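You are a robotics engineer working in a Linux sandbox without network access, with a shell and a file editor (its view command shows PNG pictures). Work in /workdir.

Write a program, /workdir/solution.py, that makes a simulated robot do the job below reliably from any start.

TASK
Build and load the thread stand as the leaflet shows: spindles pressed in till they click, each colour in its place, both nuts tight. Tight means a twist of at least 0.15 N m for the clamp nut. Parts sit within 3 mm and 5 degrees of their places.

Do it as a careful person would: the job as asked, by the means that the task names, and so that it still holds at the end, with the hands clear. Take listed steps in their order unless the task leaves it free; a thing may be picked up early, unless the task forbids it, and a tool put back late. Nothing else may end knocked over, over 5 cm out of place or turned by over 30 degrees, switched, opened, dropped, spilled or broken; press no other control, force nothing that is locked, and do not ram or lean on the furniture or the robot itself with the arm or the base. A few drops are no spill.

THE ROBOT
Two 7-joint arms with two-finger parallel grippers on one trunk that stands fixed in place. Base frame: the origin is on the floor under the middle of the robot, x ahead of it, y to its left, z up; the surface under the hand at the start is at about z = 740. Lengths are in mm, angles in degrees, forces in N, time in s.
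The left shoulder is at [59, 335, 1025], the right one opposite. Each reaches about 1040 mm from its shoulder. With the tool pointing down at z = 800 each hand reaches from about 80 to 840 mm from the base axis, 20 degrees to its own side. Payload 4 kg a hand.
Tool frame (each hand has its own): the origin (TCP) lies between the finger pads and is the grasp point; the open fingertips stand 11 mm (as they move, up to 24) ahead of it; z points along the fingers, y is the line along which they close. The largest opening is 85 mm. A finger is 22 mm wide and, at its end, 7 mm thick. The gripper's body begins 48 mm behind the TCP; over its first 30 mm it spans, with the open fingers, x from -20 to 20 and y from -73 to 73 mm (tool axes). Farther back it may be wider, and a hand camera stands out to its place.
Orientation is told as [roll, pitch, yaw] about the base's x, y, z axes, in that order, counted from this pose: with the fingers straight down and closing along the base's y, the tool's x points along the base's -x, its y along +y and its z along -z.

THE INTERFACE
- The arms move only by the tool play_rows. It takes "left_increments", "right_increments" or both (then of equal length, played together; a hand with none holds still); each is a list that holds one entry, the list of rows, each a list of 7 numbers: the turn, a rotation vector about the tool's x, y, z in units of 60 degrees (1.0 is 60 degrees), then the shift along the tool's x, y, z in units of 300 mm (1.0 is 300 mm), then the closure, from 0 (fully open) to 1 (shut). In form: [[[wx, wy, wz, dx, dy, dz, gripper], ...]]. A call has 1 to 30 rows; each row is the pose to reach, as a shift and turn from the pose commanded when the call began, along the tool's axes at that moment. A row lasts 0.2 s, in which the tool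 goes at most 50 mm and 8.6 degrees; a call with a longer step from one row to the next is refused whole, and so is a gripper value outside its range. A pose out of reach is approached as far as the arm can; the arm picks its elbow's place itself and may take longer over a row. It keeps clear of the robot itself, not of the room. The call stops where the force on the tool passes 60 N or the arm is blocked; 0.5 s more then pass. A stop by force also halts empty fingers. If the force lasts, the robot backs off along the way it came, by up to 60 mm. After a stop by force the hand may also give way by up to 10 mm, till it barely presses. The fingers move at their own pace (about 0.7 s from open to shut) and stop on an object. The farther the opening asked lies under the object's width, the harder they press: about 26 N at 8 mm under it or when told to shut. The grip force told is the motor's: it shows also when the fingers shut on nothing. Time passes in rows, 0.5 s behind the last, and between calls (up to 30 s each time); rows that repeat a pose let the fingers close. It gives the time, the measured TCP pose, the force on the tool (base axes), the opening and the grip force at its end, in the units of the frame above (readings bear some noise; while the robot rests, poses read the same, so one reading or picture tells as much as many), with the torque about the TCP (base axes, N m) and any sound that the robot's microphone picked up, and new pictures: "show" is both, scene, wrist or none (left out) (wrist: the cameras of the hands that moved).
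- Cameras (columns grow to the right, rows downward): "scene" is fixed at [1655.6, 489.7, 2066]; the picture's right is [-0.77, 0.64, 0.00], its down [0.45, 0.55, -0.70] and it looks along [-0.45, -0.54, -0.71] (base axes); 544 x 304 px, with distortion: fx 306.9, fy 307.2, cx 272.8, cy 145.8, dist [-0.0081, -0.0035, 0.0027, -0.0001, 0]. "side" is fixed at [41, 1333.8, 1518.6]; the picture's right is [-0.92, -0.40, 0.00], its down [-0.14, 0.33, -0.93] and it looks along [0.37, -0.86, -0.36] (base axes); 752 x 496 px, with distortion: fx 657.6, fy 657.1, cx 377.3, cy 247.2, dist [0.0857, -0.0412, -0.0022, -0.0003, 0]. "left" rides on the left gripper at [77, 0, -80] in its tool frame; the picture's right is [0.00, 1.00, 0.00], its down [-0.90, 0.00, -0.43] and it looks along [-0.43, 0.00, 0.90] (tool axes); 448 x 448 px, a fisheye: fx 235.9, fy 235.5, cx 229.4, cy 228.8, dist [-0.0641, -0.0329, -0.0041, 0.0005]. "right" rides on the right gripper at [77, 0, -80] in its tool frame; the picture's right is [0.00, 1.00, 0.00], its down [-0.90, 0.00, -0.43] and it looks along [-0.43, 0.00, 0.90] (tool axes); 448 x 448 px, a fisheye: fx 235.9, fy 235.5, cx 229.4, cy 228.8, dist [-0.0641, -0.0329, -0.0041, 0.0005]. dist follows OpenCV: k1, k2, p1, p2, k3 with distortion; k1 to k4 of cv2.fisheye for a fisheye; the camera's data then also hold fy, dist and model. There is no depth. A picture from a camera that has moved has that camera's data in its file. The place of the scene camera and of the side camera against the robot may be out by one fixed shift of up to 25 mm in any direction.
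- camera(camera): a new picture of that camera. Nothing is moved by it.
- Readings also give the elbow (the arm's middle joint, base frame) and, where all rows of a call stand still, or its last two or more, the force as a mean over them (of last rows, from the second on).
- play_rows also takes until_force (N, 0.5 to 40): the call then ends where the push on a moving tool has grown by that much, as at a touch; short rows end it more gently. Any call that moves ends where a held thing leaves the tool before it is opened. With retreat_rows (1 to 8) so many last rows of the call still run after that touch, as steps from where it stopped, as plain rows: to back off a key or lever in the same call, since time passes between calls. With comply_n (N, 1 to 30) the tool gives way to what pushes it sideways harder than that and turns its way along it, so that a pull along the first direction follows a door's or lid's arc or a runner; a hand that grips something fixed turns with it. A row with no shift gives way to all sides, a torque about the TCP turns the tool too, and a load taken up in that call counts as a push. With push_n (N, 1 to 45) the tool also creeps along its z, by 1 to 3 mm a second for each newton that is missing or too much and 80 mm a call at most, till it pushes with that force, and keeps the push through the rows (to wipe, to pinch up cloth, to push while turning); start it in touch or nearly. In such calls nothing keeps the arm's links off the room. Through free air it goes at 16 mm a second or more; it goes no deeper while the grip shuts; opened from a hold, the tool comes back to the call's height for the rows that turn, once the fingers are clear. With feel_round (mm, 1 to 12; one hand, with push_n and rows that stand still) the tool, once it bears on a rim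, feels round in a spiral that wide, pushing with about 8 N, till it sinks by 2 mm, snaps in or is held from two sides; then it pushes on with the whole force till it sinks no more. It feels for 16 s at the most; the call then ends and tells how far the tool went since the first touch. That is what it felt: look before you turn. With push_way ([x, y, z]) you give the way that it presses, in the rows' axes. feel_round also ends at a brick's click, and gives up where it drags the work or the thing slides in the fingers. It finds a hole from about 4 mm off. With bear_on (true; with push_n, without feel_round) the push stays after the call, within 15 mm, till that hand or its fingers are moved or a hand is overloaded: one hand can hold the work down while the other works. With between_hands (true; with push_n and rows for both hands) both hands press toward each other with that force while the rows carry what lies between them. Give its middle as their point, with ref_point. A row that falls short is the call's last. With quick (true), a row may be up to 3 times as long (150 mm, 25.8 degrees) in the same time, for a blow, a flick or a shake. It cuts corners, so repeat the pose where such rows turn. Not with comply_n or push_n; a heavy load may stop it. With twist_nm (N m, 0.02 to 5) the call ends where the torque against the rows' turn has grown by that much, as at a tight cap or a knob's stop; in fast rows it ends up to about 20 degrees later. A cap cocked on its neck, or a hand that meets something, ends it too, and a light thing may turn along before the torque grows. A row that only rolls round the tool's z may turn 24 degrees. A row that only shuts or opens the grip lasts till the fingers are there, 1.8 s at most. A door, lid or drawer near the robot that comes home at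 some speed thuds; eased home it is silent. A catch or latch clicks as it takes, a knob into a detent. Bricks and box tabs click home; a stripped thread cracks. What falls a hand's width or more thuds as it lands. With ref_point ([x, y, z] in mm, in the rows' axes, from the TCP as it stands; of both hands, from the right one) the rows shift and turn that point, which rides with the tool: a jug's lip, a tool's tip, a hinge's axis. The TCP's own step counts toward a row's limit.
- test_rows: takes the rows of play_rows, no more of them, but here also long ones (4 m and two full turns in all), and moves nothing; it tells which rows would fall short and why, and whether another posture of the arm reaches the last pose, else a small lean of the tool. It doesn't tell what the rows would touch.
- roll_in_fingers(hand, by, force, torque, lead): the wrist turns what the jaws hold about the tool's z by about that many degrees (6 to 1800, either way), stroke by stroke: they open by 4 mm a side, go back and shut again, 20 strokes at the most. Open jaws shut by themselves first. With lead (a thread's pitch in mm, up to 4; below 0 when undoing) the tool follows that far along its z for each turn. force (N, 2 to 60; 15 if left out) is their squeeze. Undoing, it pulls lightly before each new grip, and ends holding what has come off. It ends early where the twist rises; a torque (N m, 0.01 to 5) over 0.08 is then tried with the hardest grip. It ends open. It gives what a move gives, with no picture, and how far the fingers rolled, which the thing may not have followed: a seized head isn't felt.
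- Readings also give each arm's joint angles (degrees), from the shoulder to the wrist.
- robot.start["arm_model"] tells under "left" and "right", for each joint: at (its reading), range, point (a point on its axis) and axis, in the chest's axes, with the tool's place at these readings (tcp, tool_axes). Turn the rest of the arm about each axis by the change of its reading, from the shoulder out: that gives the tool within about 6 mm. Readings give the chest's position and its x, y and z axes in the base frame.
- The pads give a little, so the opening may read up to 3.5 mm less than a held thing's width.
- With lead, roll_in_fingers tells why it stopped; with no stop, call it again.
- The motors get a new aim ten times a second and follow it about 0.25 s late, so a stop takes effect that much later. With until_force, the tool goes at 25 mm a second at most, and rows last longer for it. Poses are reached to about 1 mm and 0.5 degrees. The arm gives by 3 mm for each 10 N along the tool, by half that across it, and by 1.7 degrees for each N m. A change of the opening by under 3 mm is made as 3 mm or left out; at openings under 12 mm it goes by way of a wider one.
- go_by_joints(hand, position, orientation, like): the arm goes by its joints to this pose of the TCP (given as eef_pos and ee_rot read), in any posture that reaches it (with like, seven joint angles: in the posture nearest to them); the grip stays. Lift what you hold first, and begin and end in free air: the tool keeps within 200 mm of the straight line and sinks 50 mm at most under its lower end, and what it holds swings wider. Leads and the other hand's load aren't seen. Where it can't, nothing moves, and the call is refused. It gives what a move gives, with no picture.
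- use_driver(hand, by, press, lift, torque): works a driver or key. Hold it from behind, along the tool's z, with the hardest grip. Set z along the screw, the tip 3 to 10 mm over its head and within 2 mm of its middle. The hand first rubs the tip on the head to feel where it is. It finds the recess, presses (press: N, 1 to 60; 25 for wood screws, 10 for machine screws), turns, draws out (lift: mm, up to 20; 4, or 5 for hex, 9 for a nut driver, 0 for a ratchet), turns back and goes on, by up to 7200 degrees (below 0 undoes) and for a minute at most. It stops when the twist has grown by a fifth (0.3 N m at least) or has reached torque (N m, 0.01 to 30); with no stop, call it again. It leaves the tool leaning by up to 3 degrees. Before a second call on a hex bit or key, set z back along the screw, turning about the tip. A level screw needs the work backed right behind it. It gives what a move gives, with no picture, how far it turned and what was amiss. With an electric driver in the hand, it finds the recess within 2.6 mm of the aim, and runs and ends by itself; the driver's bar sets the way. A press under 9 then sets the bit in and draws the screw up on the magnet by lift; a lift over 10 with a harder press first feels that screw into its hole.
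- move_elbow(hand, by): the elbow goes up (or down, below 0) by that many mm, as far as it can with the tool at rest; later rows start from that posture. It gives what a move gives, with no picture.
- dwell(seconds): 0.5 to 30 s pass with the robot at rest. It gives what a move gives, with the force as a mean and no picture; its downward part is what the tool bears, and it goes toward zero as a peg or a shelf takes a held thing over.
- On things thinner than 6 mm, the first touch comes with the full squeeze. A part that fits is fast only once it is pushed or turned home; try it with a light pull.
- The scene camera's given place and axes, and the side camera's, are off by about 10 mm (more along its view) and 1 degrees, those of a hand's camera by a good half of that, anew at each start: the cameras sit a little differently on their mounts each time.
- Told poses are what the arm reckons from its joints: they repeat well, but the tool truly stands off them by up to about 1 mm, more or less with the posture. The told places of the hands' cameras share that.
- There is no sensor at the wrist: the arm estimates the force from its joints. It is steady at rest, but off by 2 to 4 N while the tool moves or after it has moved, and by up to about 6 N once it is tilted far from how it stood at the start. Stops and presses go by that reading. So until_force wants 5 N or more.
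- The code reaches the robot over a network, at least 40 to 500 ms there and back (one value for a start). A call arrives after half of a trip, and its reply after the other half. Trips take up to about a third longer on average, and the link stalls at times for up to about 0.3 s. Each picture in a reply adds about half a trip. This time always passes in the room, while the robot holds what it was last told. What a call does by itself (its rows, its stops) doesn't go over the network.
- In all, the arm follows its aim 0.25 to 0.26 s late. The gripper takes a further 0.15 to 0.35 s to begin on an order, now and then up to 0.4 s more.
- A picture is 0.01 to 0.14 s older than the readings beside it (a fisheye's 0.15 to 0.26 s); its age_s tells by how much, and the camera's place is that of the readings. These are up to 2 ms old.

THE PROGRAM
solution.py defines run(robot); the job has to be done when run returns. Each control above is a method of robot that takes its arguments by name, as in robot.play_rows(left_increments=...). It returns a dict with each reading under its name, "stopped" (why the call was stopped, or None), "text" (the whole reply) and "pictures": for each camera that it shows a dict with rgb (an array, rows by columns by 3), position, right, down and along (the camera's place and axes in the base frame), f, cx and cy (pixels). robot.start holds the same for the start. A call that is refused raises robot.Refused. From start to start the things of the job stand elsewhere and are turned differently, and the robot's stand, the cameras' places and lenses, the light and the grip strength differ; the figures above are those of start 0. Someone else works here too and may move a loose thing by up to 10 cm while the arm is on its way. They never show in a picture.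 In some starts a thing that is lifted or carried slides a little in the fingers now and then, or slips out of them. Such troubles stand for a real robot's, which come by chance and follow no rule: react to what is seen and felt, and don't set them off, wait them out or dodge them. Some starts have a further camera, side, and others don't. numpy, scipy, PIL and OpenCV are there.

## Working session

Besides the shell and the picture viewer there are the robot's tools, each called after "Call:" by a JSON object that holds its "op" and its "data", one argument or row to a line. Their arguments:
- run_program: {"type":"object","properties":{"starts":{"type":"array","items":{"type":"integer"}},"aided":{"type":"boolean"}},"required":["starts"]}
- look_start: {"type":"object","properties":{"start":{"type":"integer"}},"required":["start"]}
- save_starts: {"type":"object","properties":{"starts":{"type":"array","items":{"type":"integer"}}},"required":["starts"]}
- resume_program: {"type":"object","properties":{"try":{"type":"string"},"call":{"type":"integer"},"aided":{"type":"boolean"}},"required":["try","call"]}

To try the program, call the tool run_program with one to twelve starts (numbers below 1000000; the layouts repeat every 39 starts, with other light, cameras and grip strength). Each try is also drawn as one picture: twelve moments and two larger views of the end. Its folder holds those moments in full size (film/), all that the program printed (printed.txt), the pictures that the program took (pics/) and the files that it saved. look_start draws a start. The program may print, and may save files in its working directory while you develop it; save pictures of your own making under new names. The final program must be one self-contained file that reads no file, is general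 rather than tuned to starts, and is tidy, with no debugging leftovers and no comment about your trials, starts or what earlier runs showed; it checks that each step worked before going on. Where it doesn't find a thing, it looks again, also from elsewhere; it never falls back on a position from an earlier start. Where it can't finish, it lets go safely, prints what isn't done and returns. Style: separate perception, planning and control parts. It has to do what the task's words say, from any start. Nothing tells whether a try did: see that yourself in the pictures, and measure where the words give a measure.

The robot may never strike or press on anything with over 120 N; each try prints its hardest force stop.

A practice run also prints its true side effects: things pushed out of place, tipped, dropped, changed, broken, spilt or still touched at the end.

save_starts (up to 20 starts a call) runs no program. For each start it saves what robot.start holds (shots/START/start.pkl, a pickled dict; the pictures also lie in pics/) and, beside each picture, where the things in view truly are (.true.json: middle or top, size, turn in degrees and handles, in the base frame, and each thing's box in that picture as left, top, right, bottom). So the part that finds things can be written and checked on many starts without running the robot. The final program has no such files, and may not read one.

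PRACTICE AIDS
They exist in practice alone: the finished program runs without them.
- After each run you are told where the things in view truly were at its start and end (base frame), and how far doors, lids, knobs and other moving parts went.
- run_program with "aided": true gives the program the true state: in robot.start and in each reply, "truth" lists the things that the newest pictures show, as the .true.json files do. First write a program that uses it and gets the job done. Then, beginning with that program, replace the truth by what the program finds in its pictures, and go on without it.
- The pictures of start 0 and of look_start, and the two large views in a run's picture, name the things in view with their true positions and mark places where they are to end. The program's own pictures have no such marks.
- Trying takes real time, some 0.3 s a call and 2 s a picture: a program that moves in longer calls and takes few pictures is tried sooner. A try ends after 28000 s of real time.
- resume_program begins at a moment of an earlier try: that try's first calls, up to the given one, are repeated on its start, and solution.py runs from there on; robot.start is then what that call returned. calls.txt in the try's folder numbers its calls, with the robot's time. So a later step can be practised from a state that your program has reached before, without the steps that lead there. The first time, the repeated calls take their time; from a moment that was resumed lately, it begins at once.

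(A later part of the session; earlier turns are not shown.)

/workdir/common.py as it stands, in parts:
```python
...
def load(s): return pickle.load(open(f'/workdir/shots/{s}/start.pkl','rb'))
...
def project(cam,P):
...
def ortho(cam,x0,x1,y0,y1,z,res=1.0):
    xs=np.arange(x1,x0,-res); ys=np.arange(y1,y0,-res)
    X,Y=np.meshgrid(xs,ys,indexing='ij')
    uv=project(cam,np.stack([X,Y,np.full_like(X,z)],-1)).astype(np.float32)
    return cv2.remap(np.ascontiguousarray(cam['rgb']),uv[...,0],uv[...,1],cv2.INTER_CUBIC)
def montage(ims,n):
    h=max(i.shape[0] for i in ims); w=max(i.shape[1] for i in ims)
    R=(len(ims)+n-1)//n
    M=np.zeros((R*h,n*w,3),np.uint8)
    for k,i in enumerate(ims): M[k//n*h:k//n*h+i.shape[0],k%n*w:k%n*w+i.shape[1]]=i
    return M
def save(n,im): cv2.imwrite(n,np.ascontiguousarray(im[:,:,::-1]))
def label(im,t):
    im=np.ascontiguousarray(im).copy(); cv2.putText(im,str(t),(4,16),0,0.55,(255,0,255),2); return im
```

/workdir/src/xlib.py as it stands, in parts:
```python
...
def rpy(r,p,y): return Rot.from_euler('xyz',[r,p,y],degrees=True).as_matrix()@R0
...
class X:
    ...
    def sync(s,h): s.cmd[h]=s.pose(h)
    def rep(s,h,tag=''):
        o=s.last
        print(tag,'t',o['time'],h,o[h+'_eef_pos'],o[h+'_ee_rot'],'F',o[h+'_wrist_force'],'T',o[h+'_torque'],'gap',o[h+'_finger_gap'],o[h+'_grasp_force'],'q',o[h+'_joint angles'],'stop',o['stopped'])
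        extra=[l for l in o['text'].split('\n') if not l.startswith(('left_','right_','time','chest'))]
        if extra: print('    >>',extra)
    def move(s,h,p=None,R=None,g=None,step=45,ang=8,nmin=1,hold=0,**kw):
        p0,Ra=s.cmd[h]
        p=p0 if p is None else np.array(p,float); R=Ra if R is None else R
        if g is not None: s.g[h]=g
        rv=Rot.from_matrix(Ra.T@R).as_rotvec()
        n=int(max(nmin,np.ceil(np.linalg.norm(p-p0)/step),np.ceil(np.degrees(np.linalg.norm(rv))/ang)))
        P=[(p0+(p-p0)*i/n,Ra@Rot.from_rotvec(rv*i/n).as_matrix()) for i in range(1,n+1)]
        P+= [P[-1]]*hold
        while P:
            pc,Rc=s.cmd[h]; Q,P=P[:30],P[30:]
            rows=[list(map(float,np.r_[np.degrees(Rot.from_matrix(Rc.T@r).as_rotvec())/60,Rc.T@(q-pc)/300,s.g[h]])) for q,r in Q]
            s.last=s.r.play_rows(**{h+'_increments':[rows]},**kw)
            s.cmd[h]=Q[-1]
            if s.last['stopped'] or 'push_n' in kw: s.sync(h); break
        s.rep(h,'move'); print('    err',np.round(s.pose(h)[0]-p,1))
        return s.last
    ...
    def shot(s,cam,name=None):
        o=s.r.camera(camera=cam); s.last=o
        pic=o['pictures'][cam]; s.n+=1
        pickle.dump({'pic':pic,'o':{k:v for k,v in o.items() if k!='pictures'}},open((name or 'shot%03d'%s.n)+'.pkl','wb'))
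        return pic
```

View /workdir/v/m0.png

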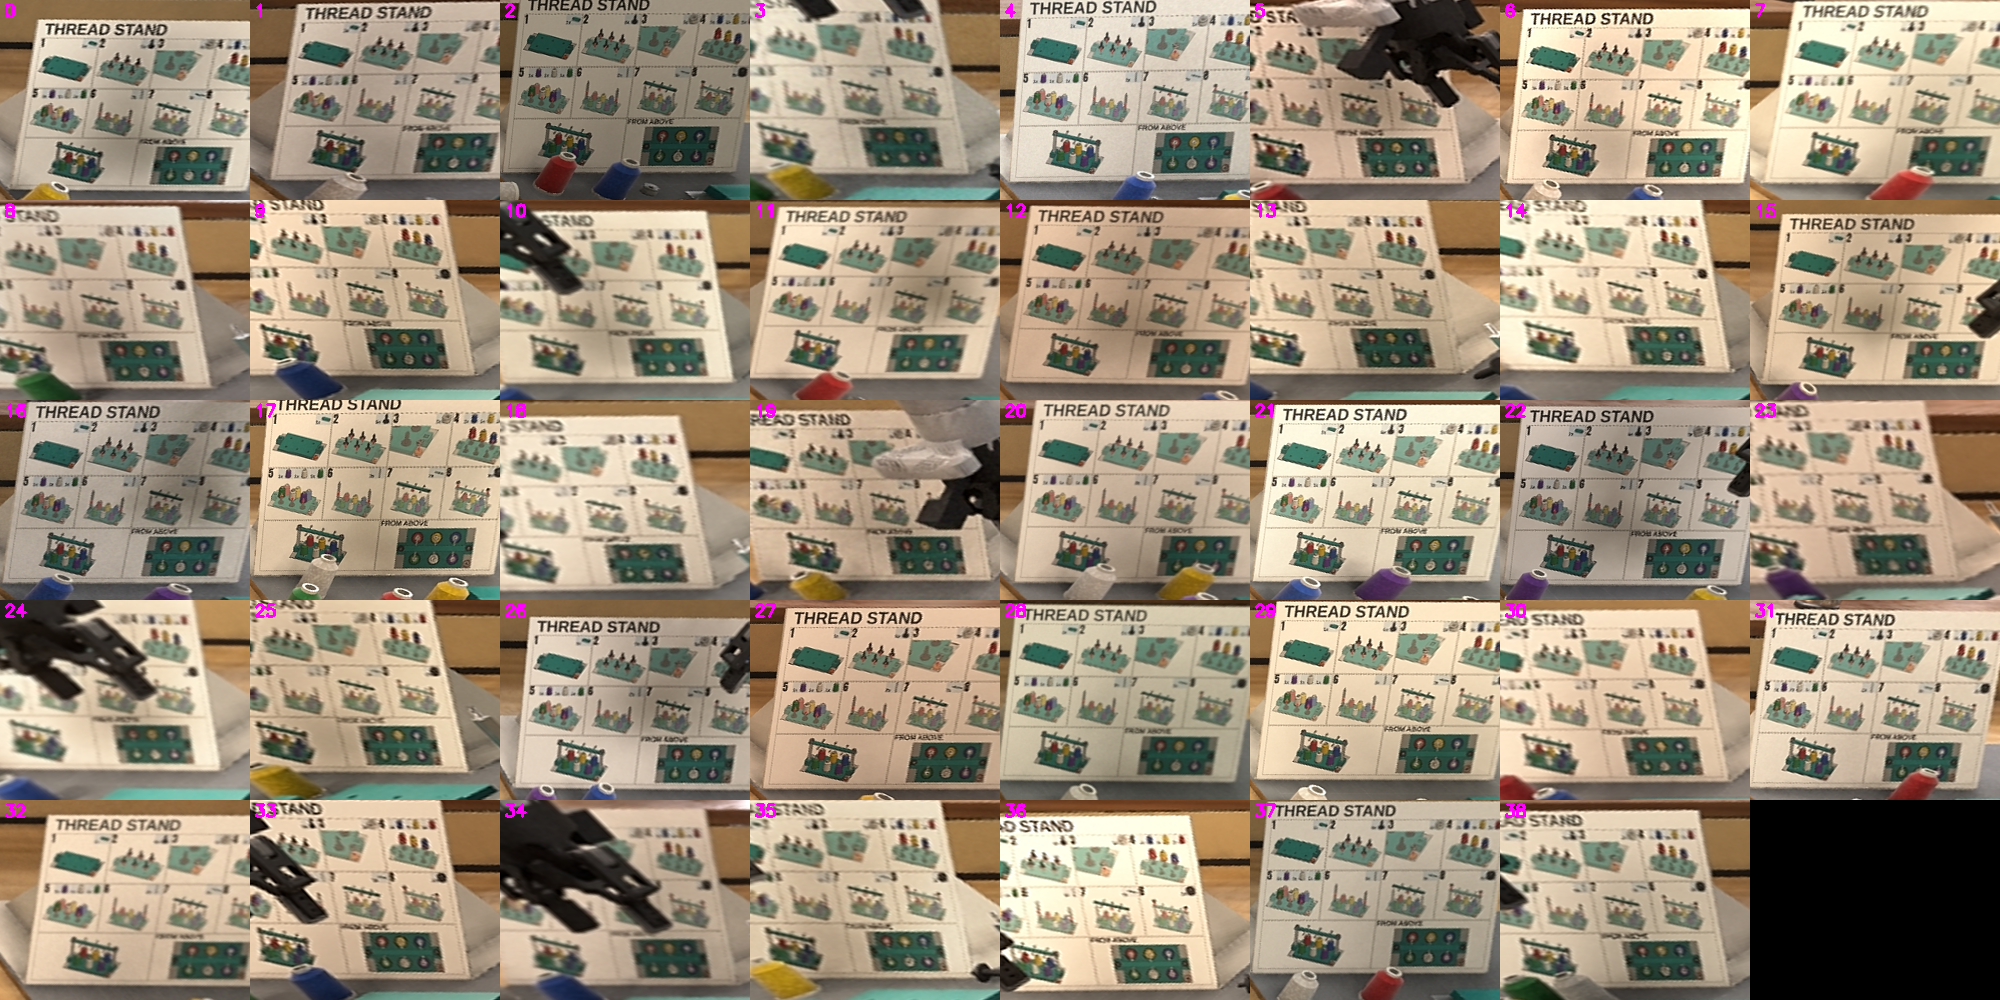

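```bash
cd /workdir; python3 -c "
from common import *
D='runs/003_start0/'
f=lambda n: pickle.load(open(D+n+'.pkl','rb'))
ims=[cv2.resize(f('base%d'%i)['pic']['rgb'][::-1,::-1][130:],None,fx=2.2,fy=2.2,interpolation=cv2.INTER_CUBIC) for i in range(3)]
ims.append(cv2.resize(f('leaf2')['pic']['rgb'][::-1,::-1][60:180,130:300],None,fx=5.5,fy=5.5,interpolation=cv2.INTER_CUBIC))
save('v/a.png',montage(ims,2))
print(f('base1')['o']['text'], f('base1')['o']['taken']); print(f('base1')['o']['truth'])
"
```

```text
taken 
[{'name': 'red mini cone', 'centre': [403.0, 362.0, 786.0], 'size': [44.0, 42.0, 68.0], 'yaw': -179.0, 'tilt': 0, 'foot_top_z': [752.0, 820.0]}, {'name': 'yellow mini cone', 'centre': [591.0, 358.0, 786.0], 'size': [44.0, 42.0, 68.0], 'yaw': 175.0, 'tilt': 0, 'foot_top_z': [752.0, 820.0]}, {'name': 'blue mini cone', 'centre': [491.0, 198.0, 786.0], 'size': [44.0, 42.0, 68.0], 'yaw': 175.0, 'tilt': 0, 'foot_top_z': [752.0, 820.0]}, {'name': 'green mini cone', 'centre': [473.0, 259.0, 786.0], 'size': [44.0, 42.0, 68.0], 'yaw': 80.0, 'tilt': 0, 'foot_top_z': [752.0, 820.0]}, {'name': 'white mini cone', 'centre': [333.0, 278.0, 786.0], 'size': [44.0, 42.0, 68.0], 'yaw': -94.0, 'tilt': 0, 'foot_top_z': [752.0, 820.0]}, {'name': 'purple mini cone', 'centre': [492.0, 126.0, 786.0], 'size': [44.0, 42.0, 68.0], 'yaw': -38.0, 'tilt': 0, 'foot_top_z': [752.0, 820.0]}, {'name': 'square post', 'centre': [570.0, -295.0, 836.0], 'size': [14.0, 14.0, 169.0], 'yaw': -90.0, 'tilt': 0, 'foot_top_z': [752.0, 921.0]}, {'name': 'square post', 'centre': [570.0, -375.0, 836.0], 'size': [14.0, 14.0, 169.0], 'yaw': -90.0, 'tilt': 0, 'foot_top_z': [752.0, 921.0]}, {'name': 'thread guide bar', 'centre': [352.0, -65.0, 766.0], 'size': [284.0, 92.0, 8.0], 'yaw': -90.0, 'tilt': 0, 'foot_top_z':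 [762.0, 770.0]}, {'name': 'spare bobbin', 'centre': [308.0, 127.0, 758.0], 'size': [21.0, 20.0, 12.0], 'yaw': 171.0, 'tilt': 0, 'foot_top_z': [752.0, 763.0]}, {'name': 'cone spindle', 'centre': [649.0, -348.0, 764.0], 'size': [34.0, 33.0, 59.0], 'yaw': 177.0, 'tilt': 106, 'foot_top_z': [740.0, 788.0]}, {'name': 'cone spindle', 'centre': [345.0, -250.0, 764.0], 'size': [34.0, 33.0, 59.0], 'yaw': -154.0, 'tilt': 106, 'foot_top_z': [740.0, 788.0]}, {'name': 'cone spindle', 'centre': [599.0, -458.0, 764.0], 'size': [34.0, 33.0, 59.0], 'yaw': 101.0, 'tilt': 106, 'foot_top_z': [740.0, 788.0]}, {'name': 'cone spindle', 'centre': [624.0, -197.0, 764.0], 'size': [34.0, 33.0, 59.0], 'yaw': -68.0, 'tilt': 106, 'foot_top_z': [740.0, 788.0]}, {'name': 'cone spindle', 'centre': [375.0, -459.0, 764.0], 'size': [34.0, 33.0, 59.0], 'yaw': 28.0, 'tilt': 106, 'foot_top_z': [740.0, 788.0]}, {'name': 'cone spindle', 'centre': [296.0, -393.0, 758.0], 'size': [34.0, 33.0, 59.0], 'yaw': 98.0, 'tilt': 90, 'foot_top_z': [742.0, 775.0]}]
```

View /workdir/v/a.png

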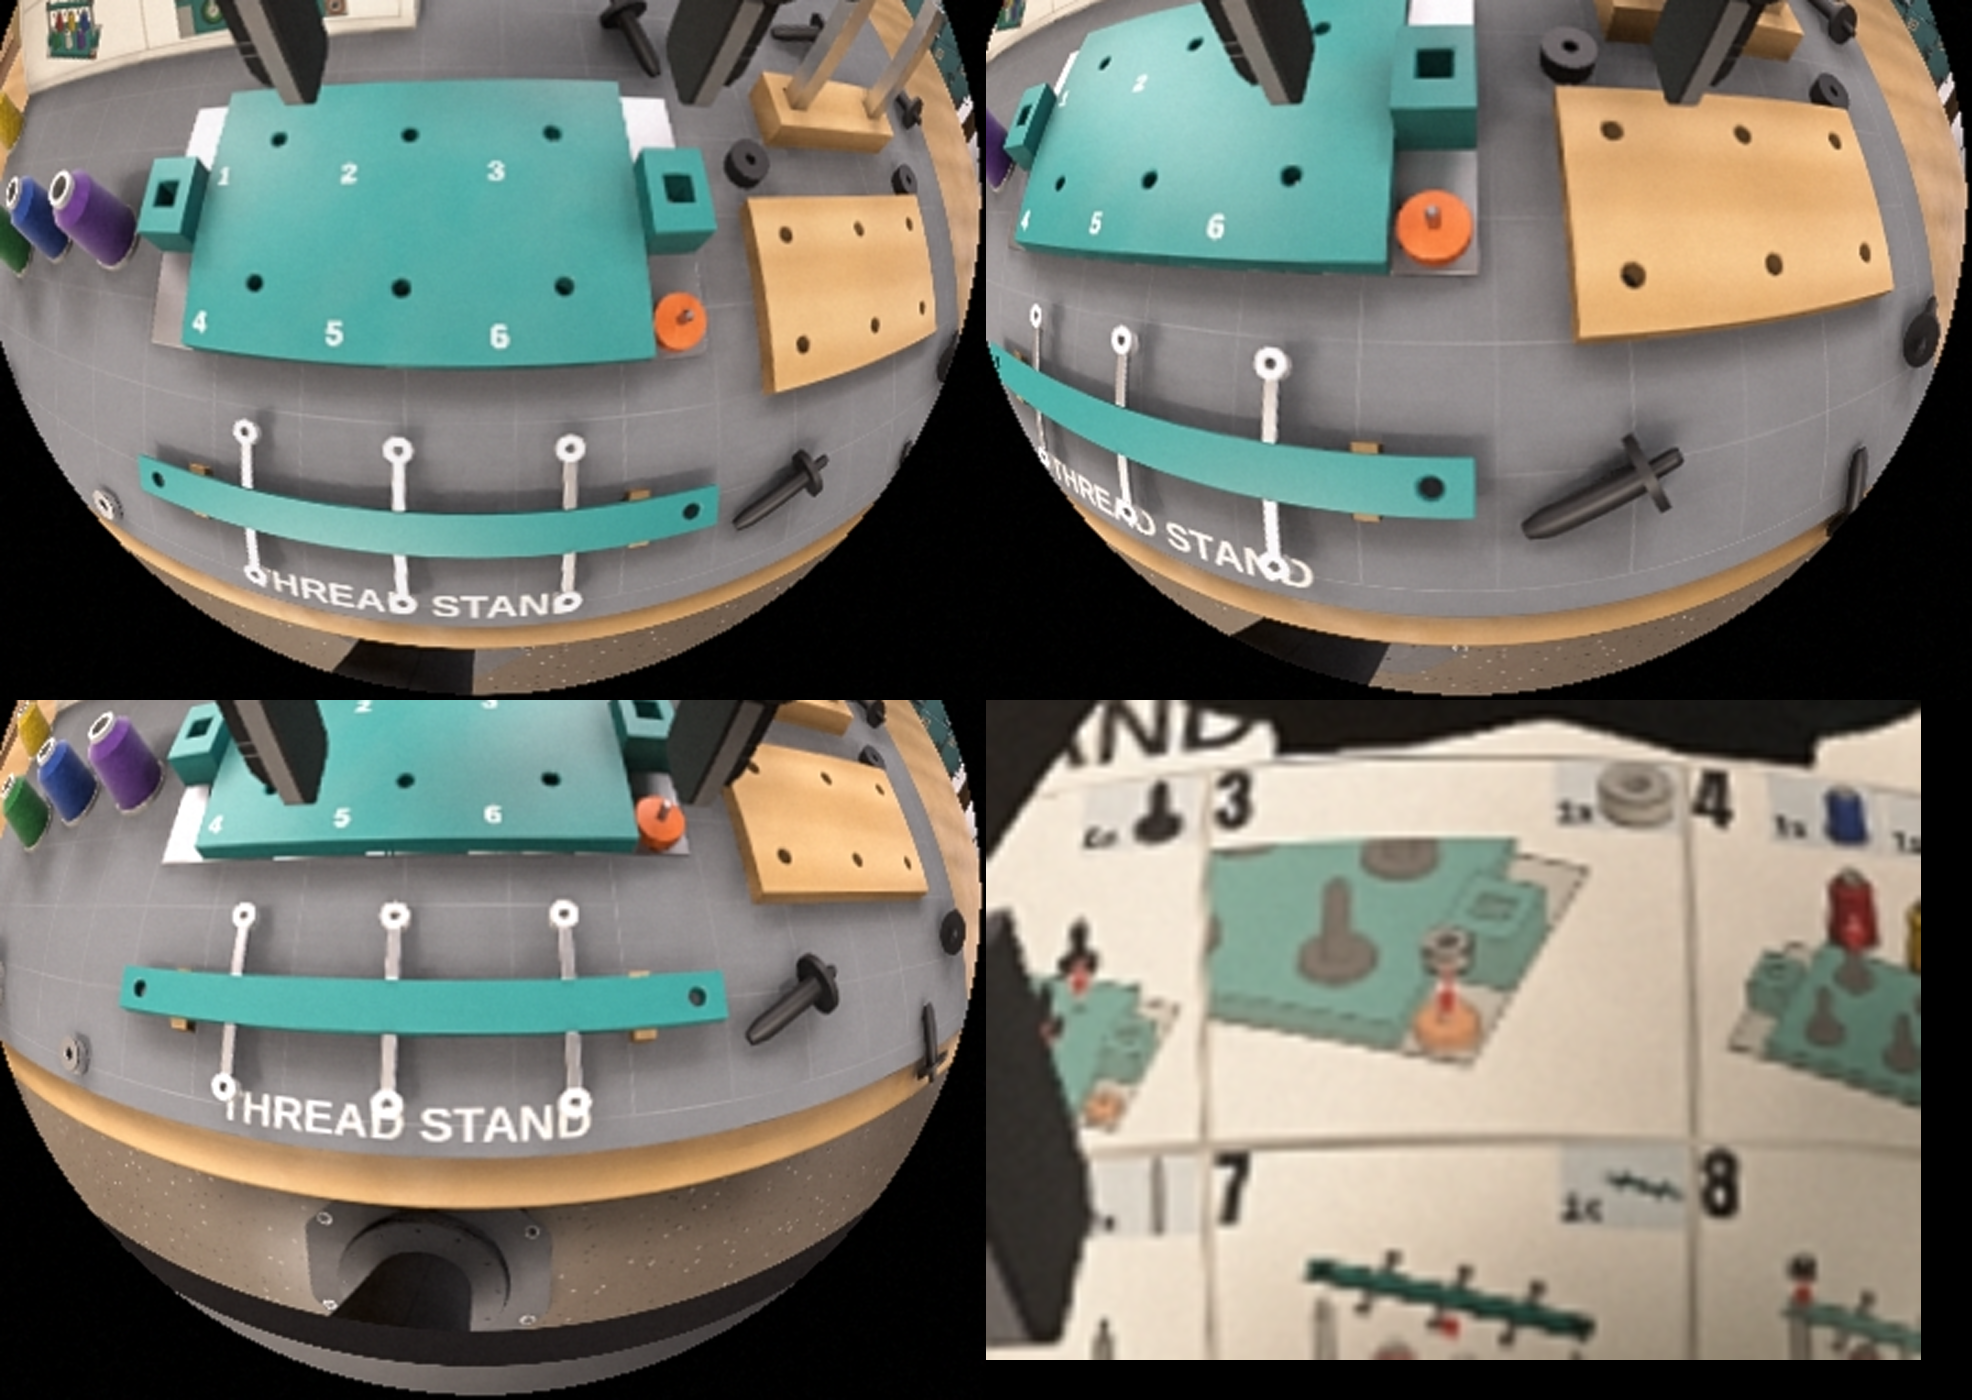

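View /workdir/runs/003_start0/film.png

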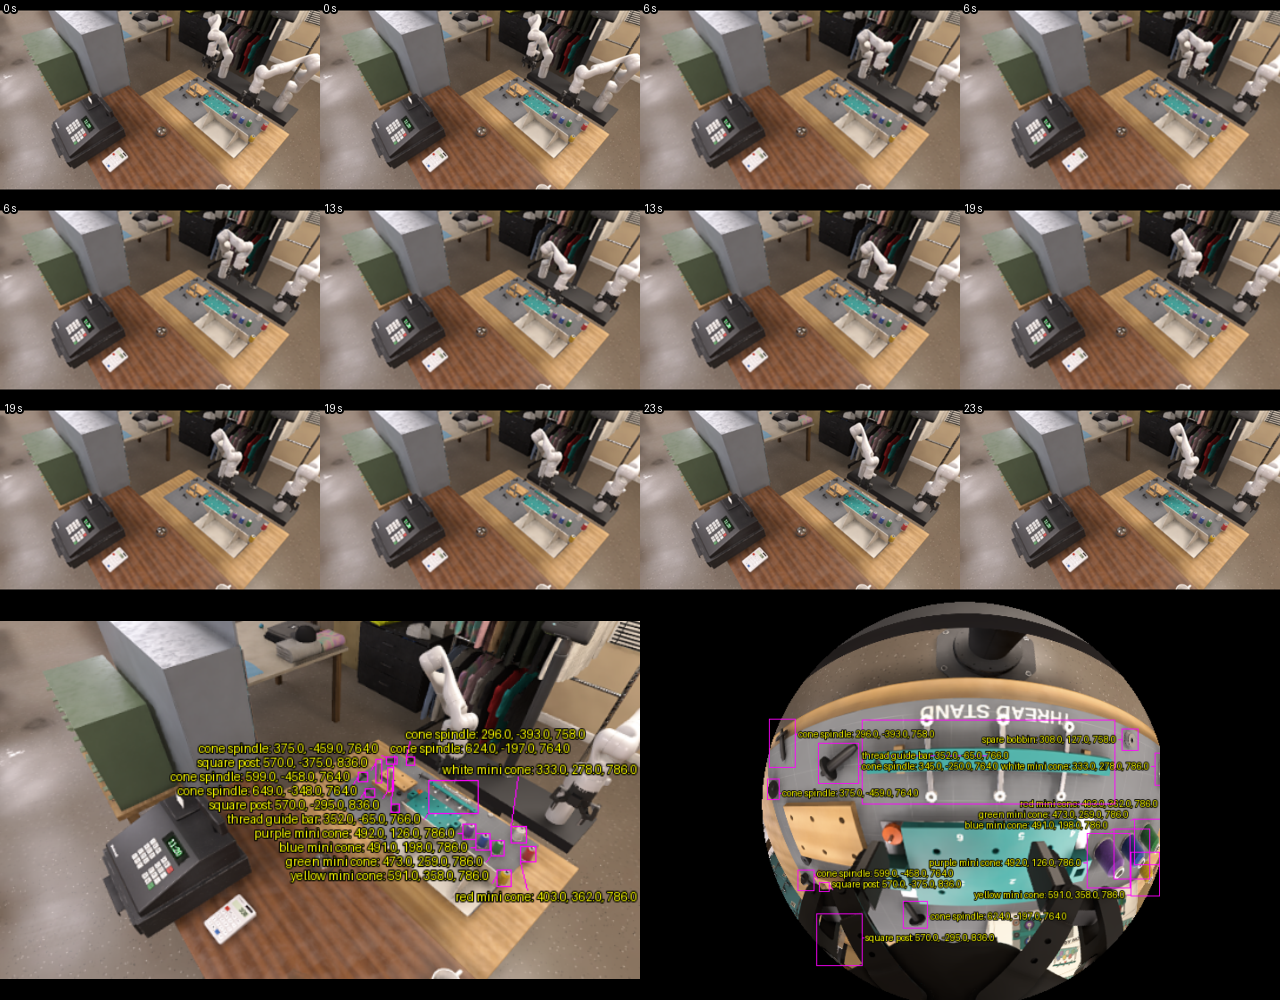

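```bash
cd /workdir; python3 - <<'E'
import re
s=open('src/xlib.py').read()
s=s.replace("""        o=s.r.camera(camera=cam); s.last=o
        pic=o['pictures'][cam]; s.n+=1
        pickle.dump({'pic':pic,'o':{k:v for k,v in o.items() if k!='pictures'}},""","""        o=s.r.camera(camera=cam); s.truth=o.get('truth')
        pic=o['pictures'][cam]; s.n+=1
        pickle.dump({'pic':pic,'truth':s.truth,'o':{k:v for k,v in s.last.items() if k!='pictures'}},""")
s=s.replace("if s.last['stopped'] or 'push_n' in kw: s.sync(h); break","if s.last['stopped'] or 'push_n' in kw or 'out of reach' in s.last['text']: s.sync(h); break")
s=s.replace("not l.startswith(('left_','right_','time','chest'))","not l.startswith(('left_','right_','time','chest')) and 'joints allow' not in l")
open('src/xlib.py','w').write(s)
E
cat > src/e2.py <<'E'
import time
def zrot(az,tilt,roll):
    # tool points toward azimuth az, tilt from straight down; roll = yaw before tilting
    return Rot.from_rotvec(np.radians(tilt)*np.array([np.sin(np.radians(az)),-np.cos(np.radians(az)),0])).as_matrix()@rpy(0,0,roll)
def run(robot):
    x=X(robot); t0=time.time()
    x.move('left',[450,400,1100])
    for h,sg in (('right',-1),('left',1)):
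        poses=[([520,-65,960],(0,0,0)),([520,-65,880],(0,0,0)),([490,-65,900],(0,0,sg*45)),([480,-40 if sg<0 else -50,900],(0,0,sg*90)),([450,-65,900],(0,0,sg*135)),([440,-65,900],(0,0,sg*180)),
               ([470,-65,900],(0,0,sg*90)),([470,-65,880],(-sg*90,25,sg*90)),([470,-65,880],(0,25,0)),([500,-65,900],(-sg*90,25,0)),([520,-65,900],(180,15,0)),([500,-65+sg*80,860],(0,0,0))]
        if h=='right': poses+=[([520,-160,980],(0,0,0)),([480,-330,980],(0,0,0)),([600,-330,980],(0,0,0)),([420,-330,880],(0,0,0)),([380,-65,900],(0,0,0))]
        for i,(p,r) in enumerate(poses):
            if i==12: x.move(h,[480,-120,980])
            if i==15: x.move(h,[420,-330,980])
            x.move(h,p,zrot(*r),hold=2); x.shot(h,'cal_%s%02d'%(h,i))
        x.move(h,[450,sg*100,1050],rpy(0,0,0))
        x.move(h,[450,sg*400,1100],rpy(0,0,0))
        print('real',time.time()-t0)
    # gripper pictures: left camera looks toward -y at the right gripper
    x.move('right',[450,-150,1000],rpy(0,0,0))
    x.move('left',[450,170,1010],zrot(-90,65,-90+0)@np.eye(3) if 0 else zrot(-90,65,90)) 
    x.shot('left','g0')
    for i,(yaw,gap) in enumerate([(0,85),(0,0),(-90,0),(-90,20),(-90,45),(-90,85),(-180,85)]):
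        x.move('right',R=rpy(0,0,yaw),g=1-gap/85,hold=4); x.shot('left','grip%d'%i); x.shot('side','gside%d'%i)
    print('real',time.time()-t0)
E
cat src/xlib.py src/e2.py > solution.py
```

```text
(no output)
```

Call:
{"op": "run_program", "data": {
  "starts": [0],
  "aided": true
}}

```text
start 0: the program ran to its end; ended at 103 s after 89 calls; force stops 0; side effects: none; picture: runs/004_start0/film.png
truly, at the start (base frame, mm): red mini cone middle [403.0, 362.0, 786.0], turned -179.0 degrees; yellow mini cone middle [591.0, 358.0, 786.0], turned 175.0 degrees; blue mini cone middle [491.0, 198.0, 786.0], turned 175.0 degrees; green mini cone middle [473.0, 259.0, 786.0], turned 80.0 degrees; white mini cone middle [333.0, 278.0, 786.0], turned -94.0 degrees; purple mini cone middle [492.0, 126.0, 786.0], turned -38.0 degrees; square post middle [570.0, -295.0, 836.0], turned -90.0 degrees; square post middle [570.0, -375.0, 836.0], turned -90.0 degrees; thread guide bar middle [352.0, -65.0, 766.0], turned -90.0 degrees; spare bobbin middle [308.0, 127.0, 758.0], turned 171.0 degrees; cone spindle middle [649.0, -348.0, 764.0], turned 177.0 degrees; cone spindle middle [345.0, -250.0, 764.0], turned -154.0 degrees; cone spindle middle [599.0, -458.0, 764.0], turned 101.0 degrees; cone spindle middle [624.0, -197.0, 764.0], turned -68.0 degrees; cone spindle middle [375.0, -459.0, 764.0], turned 28.0 degrees; cone spindle middle [296.0, -393.0, 758.0], turned 98.0 degrees
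truly, at the end (base frame, mm): red mini cone middle [403.0, 362.0, 786.0], turned -179.0 degrees; yellow mini cone middle [591.0, 358.0, 786.0], turned 175.0 degrees; blue mini cone middle [491.0, 198.0, 786.0], turned 175.0 degrees; green mini cone middle [473.0, 259.0, 786.0], turned 80.0 degrees; white mini cone middle [333.0, 278.0, 786.0], turned -94.0 degrees; purple mini cone middle [492.0, 126.0, 786.0], turned -38.0 degrees; square post middle [570.0, -295.0, 836.0], turned -90.0 degrees; square post middle [570.0, -375.0, 836.0], turned -90.0 degrees; thread guide bar middle [352.0, -65.0, 766.0], turned -90.0 degrees; spare bobbin middle [308.0, 127.0, 758.0], turned 171.0 degrees; cone spindle middle [649.0, -348.0, 764.0], turned 177.0 degrees; cone spindle middle [345.0, -250.0, 764.0], turned -154.0 degrees; cone spindle middle [599.0, -458.0, 764.0], turned 101.0 degrees; cone spindle middle [624.0, -197.0, 764.0], turned -68.0 degrees; cone spindle middle [375.0, -459.0, 764.0], turned 28.0 degrees; cone spindle middle [296.0, -393.0, 758.0], turned 98.0 degrees
p 85.3 0.2 q [27.0, 61.7, -33.1, 39.5, 18.1, 94.4, 132.7] stop None
    err [-0.6 -0.2 -0.3]
move t 71.9 left [499.5, 15.2, 859.5] [-0.1, 0.2, 0.0] F [0.2, 1.6, -1.2] T [-0.13, -0.21, -0.06] gap 85.3 0.1 q [18.3, 45.6, -31.3, 80.9, 25.0, 60.6, 125.7] stop None
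    err [-0.5  0.2 -0.5]
move t 73.5 left [449.9, 99.8, 1050.2] [-0.2, 0.0, 0.0] F [-2.0, 1.1, -2.3] T [-0.04, -0.4, -0.23] gap 85.3 0.0 q [5.2, 24.6, -38.9, 80.1, 15.2, 80.5, 136.0] stop None
    err [-0.1 -0.2  0.2]
move t 76.5 left [450.2, 398.7, 1099.7] [0.0, 0.2, -0.1] F [-0.3, 0.7, -0.6] T [0.17, -0.12, -0.14] gap 85.3 0.1 q [-48.4, 18.5, -53.8, 82.2, 14.8, 87.0, 175.3] stop None
    err [ 0.2 -1.3 -0.3]
real 139.50356340408325
move t 79.0 right [450.1, -151.8, 1000.1] [0.1, -0.1, 0.0] F [-0.1, 0.7, -1.5] T [0.14, -0.06, 0.06] gap 85.3 0.1 q [-17.2, 34.3, -68.4, 91.0, 32.5, 77.1, 124.8] stop None
    err [ 0.1 -1.8  0.1]
move t 83.1 left [449.5, 169.8, 1010.7] [0.1, 64.9, 90.2] F [-1.0, -0.2, -0.1] T [-0.33, -0.28, -0.07] gap 85.3 0.0 q [-48.3, 39.5, -46.3, 110.3, -44.1, 59.4, 126.4] stop None
    err [-0.5 -0.2  0.7]
move t 85.5 right [450.1, -150.9, 1000.1] [0.1, -0.1, 0.0] F [0.3, 0.2, -0.6] T [0.26, 0.02, 0.05] gap 85.3 0.1 q [-17.1, 34.3, -68.4, 90.9, 32.5, 77.1, 124.7] stop None
    err [ 0.1 -0.9  0.1]
move t 88.2 right [450.1, -150.9, 1000.1] [0.1, -0.1, 0.0] F [0.4, 0.3, -0.7] T [0.24, 0.03, 0.04] gap 0.0 20.8 q [-17.1, 34.3, -68.4, 90.9, 32.5, 77.1, 124.7] stop None
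    err [ 0.1 -0.9  0.1]
move t 92.2 right [450.4, -150.4, 999.6] [-0.2, 0.0, -89.9] F [-0.3, -0.6, -1.4] T [0.18, -0.17, -0.06] gap 0.0 20.6 q [-6.0, 25.3, -44.9, 90.9, 18.4, 71.6, 48.0] stop None
    err [ 0.4 -0.4 -0.4]
move t 94.5 right [450.3, -150.5, 999.9] [-0.2, 0.0, -89.9] F [-0.3, -0.6, -1.5] T [0.17, -0.18, -0.05] gap 20.1 0.1 q [-6.0, 25.3, -44.9, 90.9, 18.4, 71.6, 48.0] stop None
    err [ 0.3 -0.5 -0.1]
move t 96.6 right [450.3, -150.5, 999.9] [-0.2, 0.0, -89.9] F [-0.3, -0.6, -1.5] T [0.18, -0.19, -0.04] gap 44.9 0.2 q [-6.0, 25.3, -44.9, 90.9, 18.4, 71.6, 48.0] stop None
    err [ 0.3 -0.5 -0.1]
move t 98.9 right [450.3, -150.5, 999.9] [-0.2, 0.0, -89.9] F [-0.3, -0.6, -1.5] T [0.17, -0.19, -0.04] gap 84.7 0.1 q [-6.0, 25.3, -44.9, 90.9, 18.4, 71.6, 48.0] stop None
    err [ 0.3 -0.5 -0.1]
move t 102.8 right [450.0, -150.5, 1000.4] [-0.2, 0.1, -179.8] F [0.1, 0.2, -1.1] T [0.05, -0.13, -0.15] gap 84.7 0.0 q [8.0, 20.5, -23.0, 91.8, 8.3, 69.1, -32.4] stop None
    err [ 0.  -0.5  0.4]
real 198.0660743713379
```

```bash
cd /workdir; grep -E "real|>>" runs/004_start0/printed.txt | cut -c1-250; grep err runs/004_start0/printed.txt | tr -d '\n' | sed 's/ \+/ /g'; python3 -c "
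from common import *
D='runs/004_start0/'
f=lambda n: pickle.load(open(D+n+'.pkl','rb'))
def pin(cam,x):
    # ortho on plane y=-150
    xs=np.arange(290,610,0.8); zs=np.arange(1300,960,-0.8)
    X,Z=np.meshgrid(xs,zs)
    uv=project(cam,np.stack([X,np.full_like(X,-150.5),Z],-1)).astype(np.float32)
    im=cv2.remap(cam['rgb'],uv[...,0],uv[...,1],cv2.INTER_CUBIC)
    im=(255*(im/255.)**0.6).astype(np.uint8)
    for k in range(-140,141,20):
        u=int((450+k-290)/0.8); im[::6,u]=(255,0,0) if k%100==0 else (0,255,255)
    for k in range(-20,300,20):
        v=int((1300-1000-k)/0.8); im[v,::6]=(255,0,0) if k%100==0 else (0,255,255)
    return im
ims=[cv2.resize(pin(f('grip%d'%i)['pic'],0),None,fx=1.5,fy=1.5) for i in (0,1,2,3,4,5)]
save('v/a.png',montage(ims,3))
"
```

```text
real 79.2541925907135
real 139.50356340408325
real 198.0660743713379
 err [-0.2 -0.4 0.5] err [-0.2 0.3 -0.2] err [-0.2 -0.1 -0.1] err [0. 0.5 0.3] err [ 0.2 -0.1 0.9] err [0.3 0. 0.5] err [-0.2 0. 0.7] err [ 0. 0. -0.2] err [ 0.4 -0.1 -0.1] err [0. 0.1 0. ] err [ 0.4 -0.2 0.4] err [-0.1 -0.4 0. ] err [ 0.4 -0.2 0.6] err [-0.3 -0.7 0.8] err [-0.2 -0.7 0.1] err [-0.2 -1. 0.1] err [-0.2 0. -0.5] err [-0.4 -0.3 -0.7] err [-0.5 0.4 -0.3] err [ 0. 0.3 -0.2] err [-0.4 -0.8 0.3] err [ 0.2 -0.7 -0.1] err [-0.1 -0.2 -0.7] err [0.1 0.1 0. ] err [-0.1 0.2 0.3] err [-0.5 -0.3 0.2] err [ 0. -0.2 -0.2] err [-0.1 -0.4 0. ] err [-0.2 0. 0.2] err [-0.4 0. -0.2] err [-0.2 -0.3 -0.2] err [-0.2 -0.2 -0.6] err [-0.6 -0.2 -0.3] err [-0.5 0.2 -0.5] err [-0.1 -0.2 0.2] err [ 0.2 -1.3 -0.3] err [ 0.1 -1.8 0.1] err [-0.5 -0.2 0.7] err [ 0.1 -0.9 0.1] err [ 0.1 -0.9 0.1] err [ 0.4 -0.4 -0.4] err [ 0.3 -0.5 -0.1] err [ 0.3 -0.5 -0.1] err [ 0.3 -0.5 -0.1] err [ 0. -0.5 0.4]
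```

View /workdir/v/a.png

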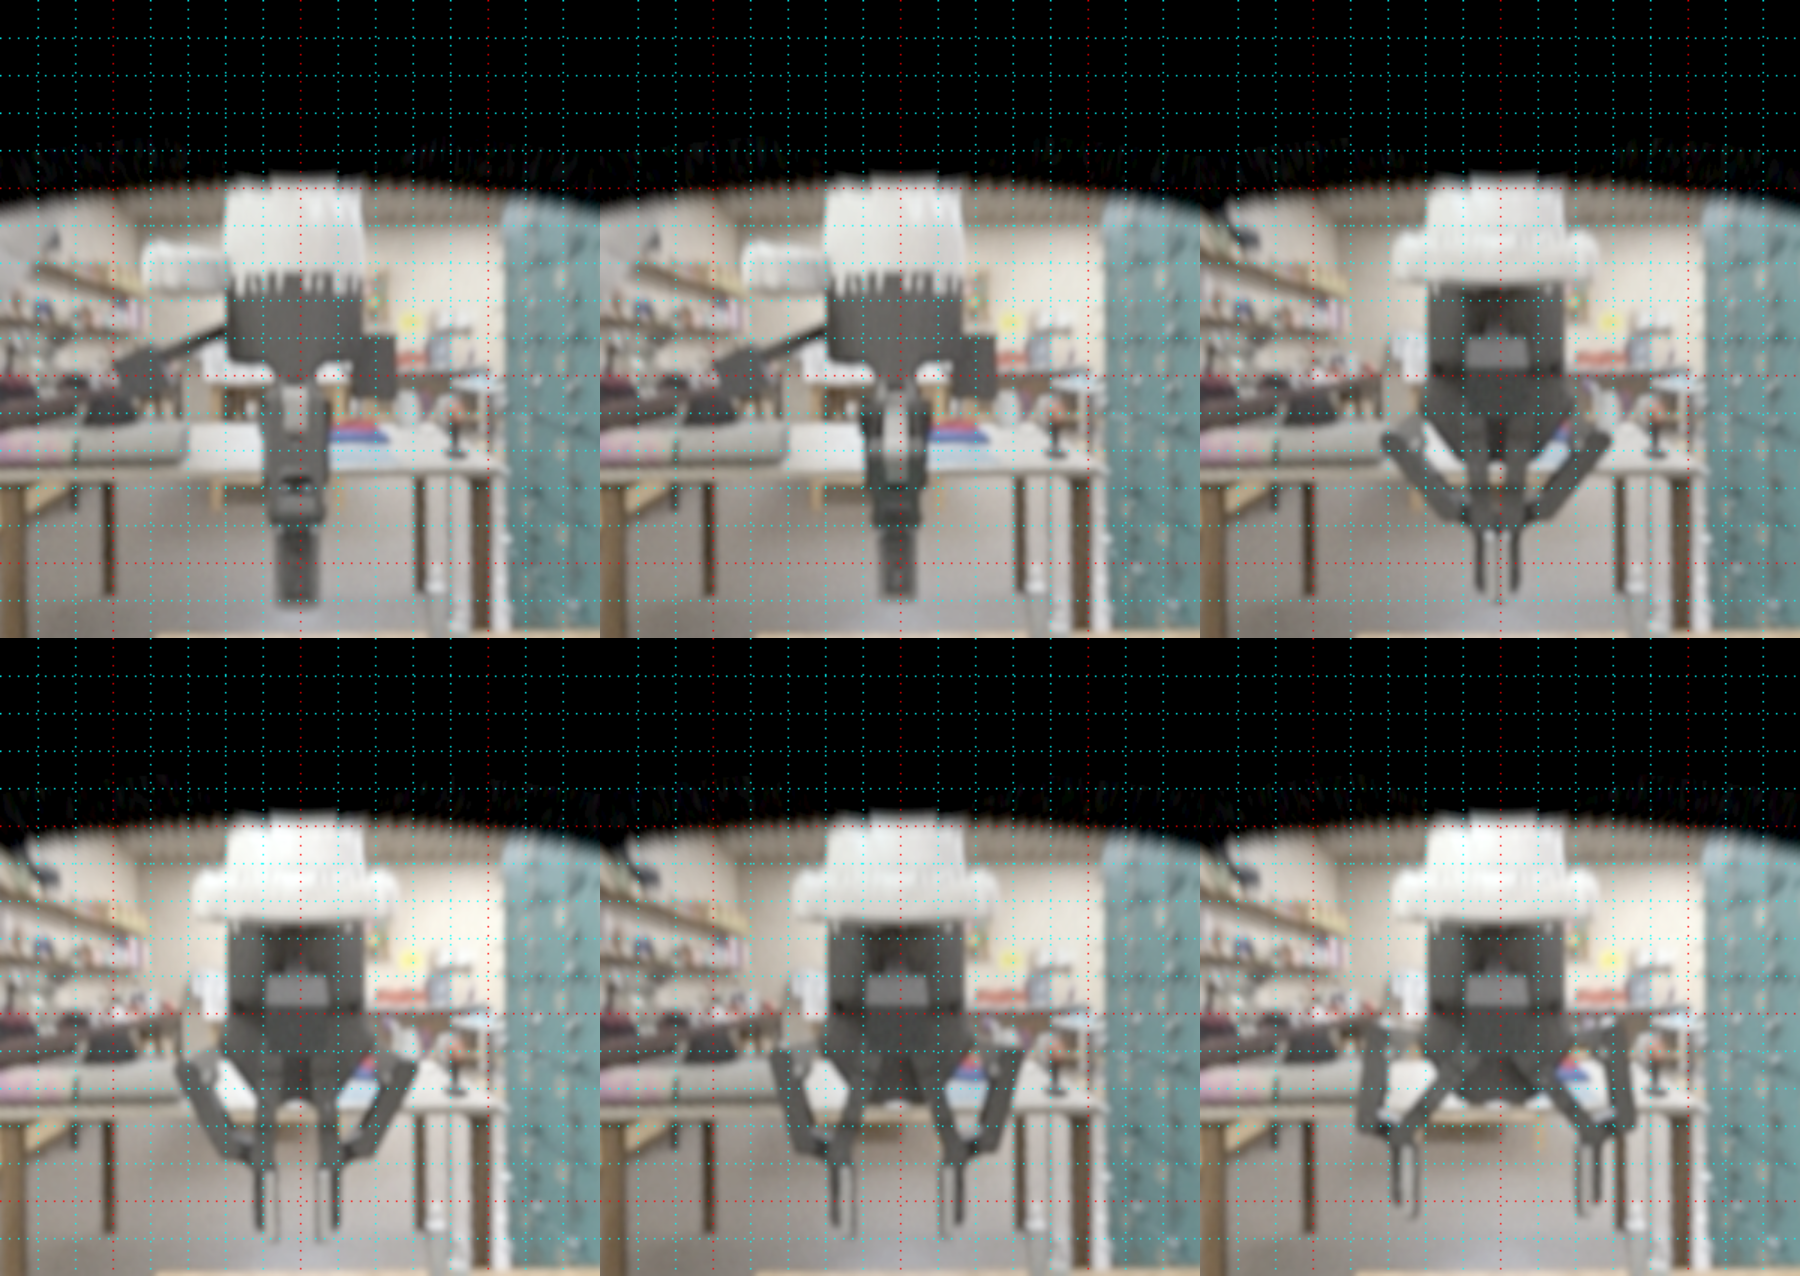

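```bash
cd /workdir; cat > /tmp/a.py <<'E'
import sys; sys.path.insert(0,'/workdir')
from common import *
D='/workdir/runs/004_start0/'
f=lambda n: pickle.load(open(D+n+'.pkl','rb'))
ims=[label(ortho(f('cal_%s%02d'%(h,i))['pic'],380,580,-225,95,768,0.5),h+str(i)) for h,i in (('right',1),('right',3),('right',5),('right',8),('left',1),('left',3))]
save('v/a.png',montage(ims,3))
E
python3 /tmp/a.py
```

```text
(no output)
```

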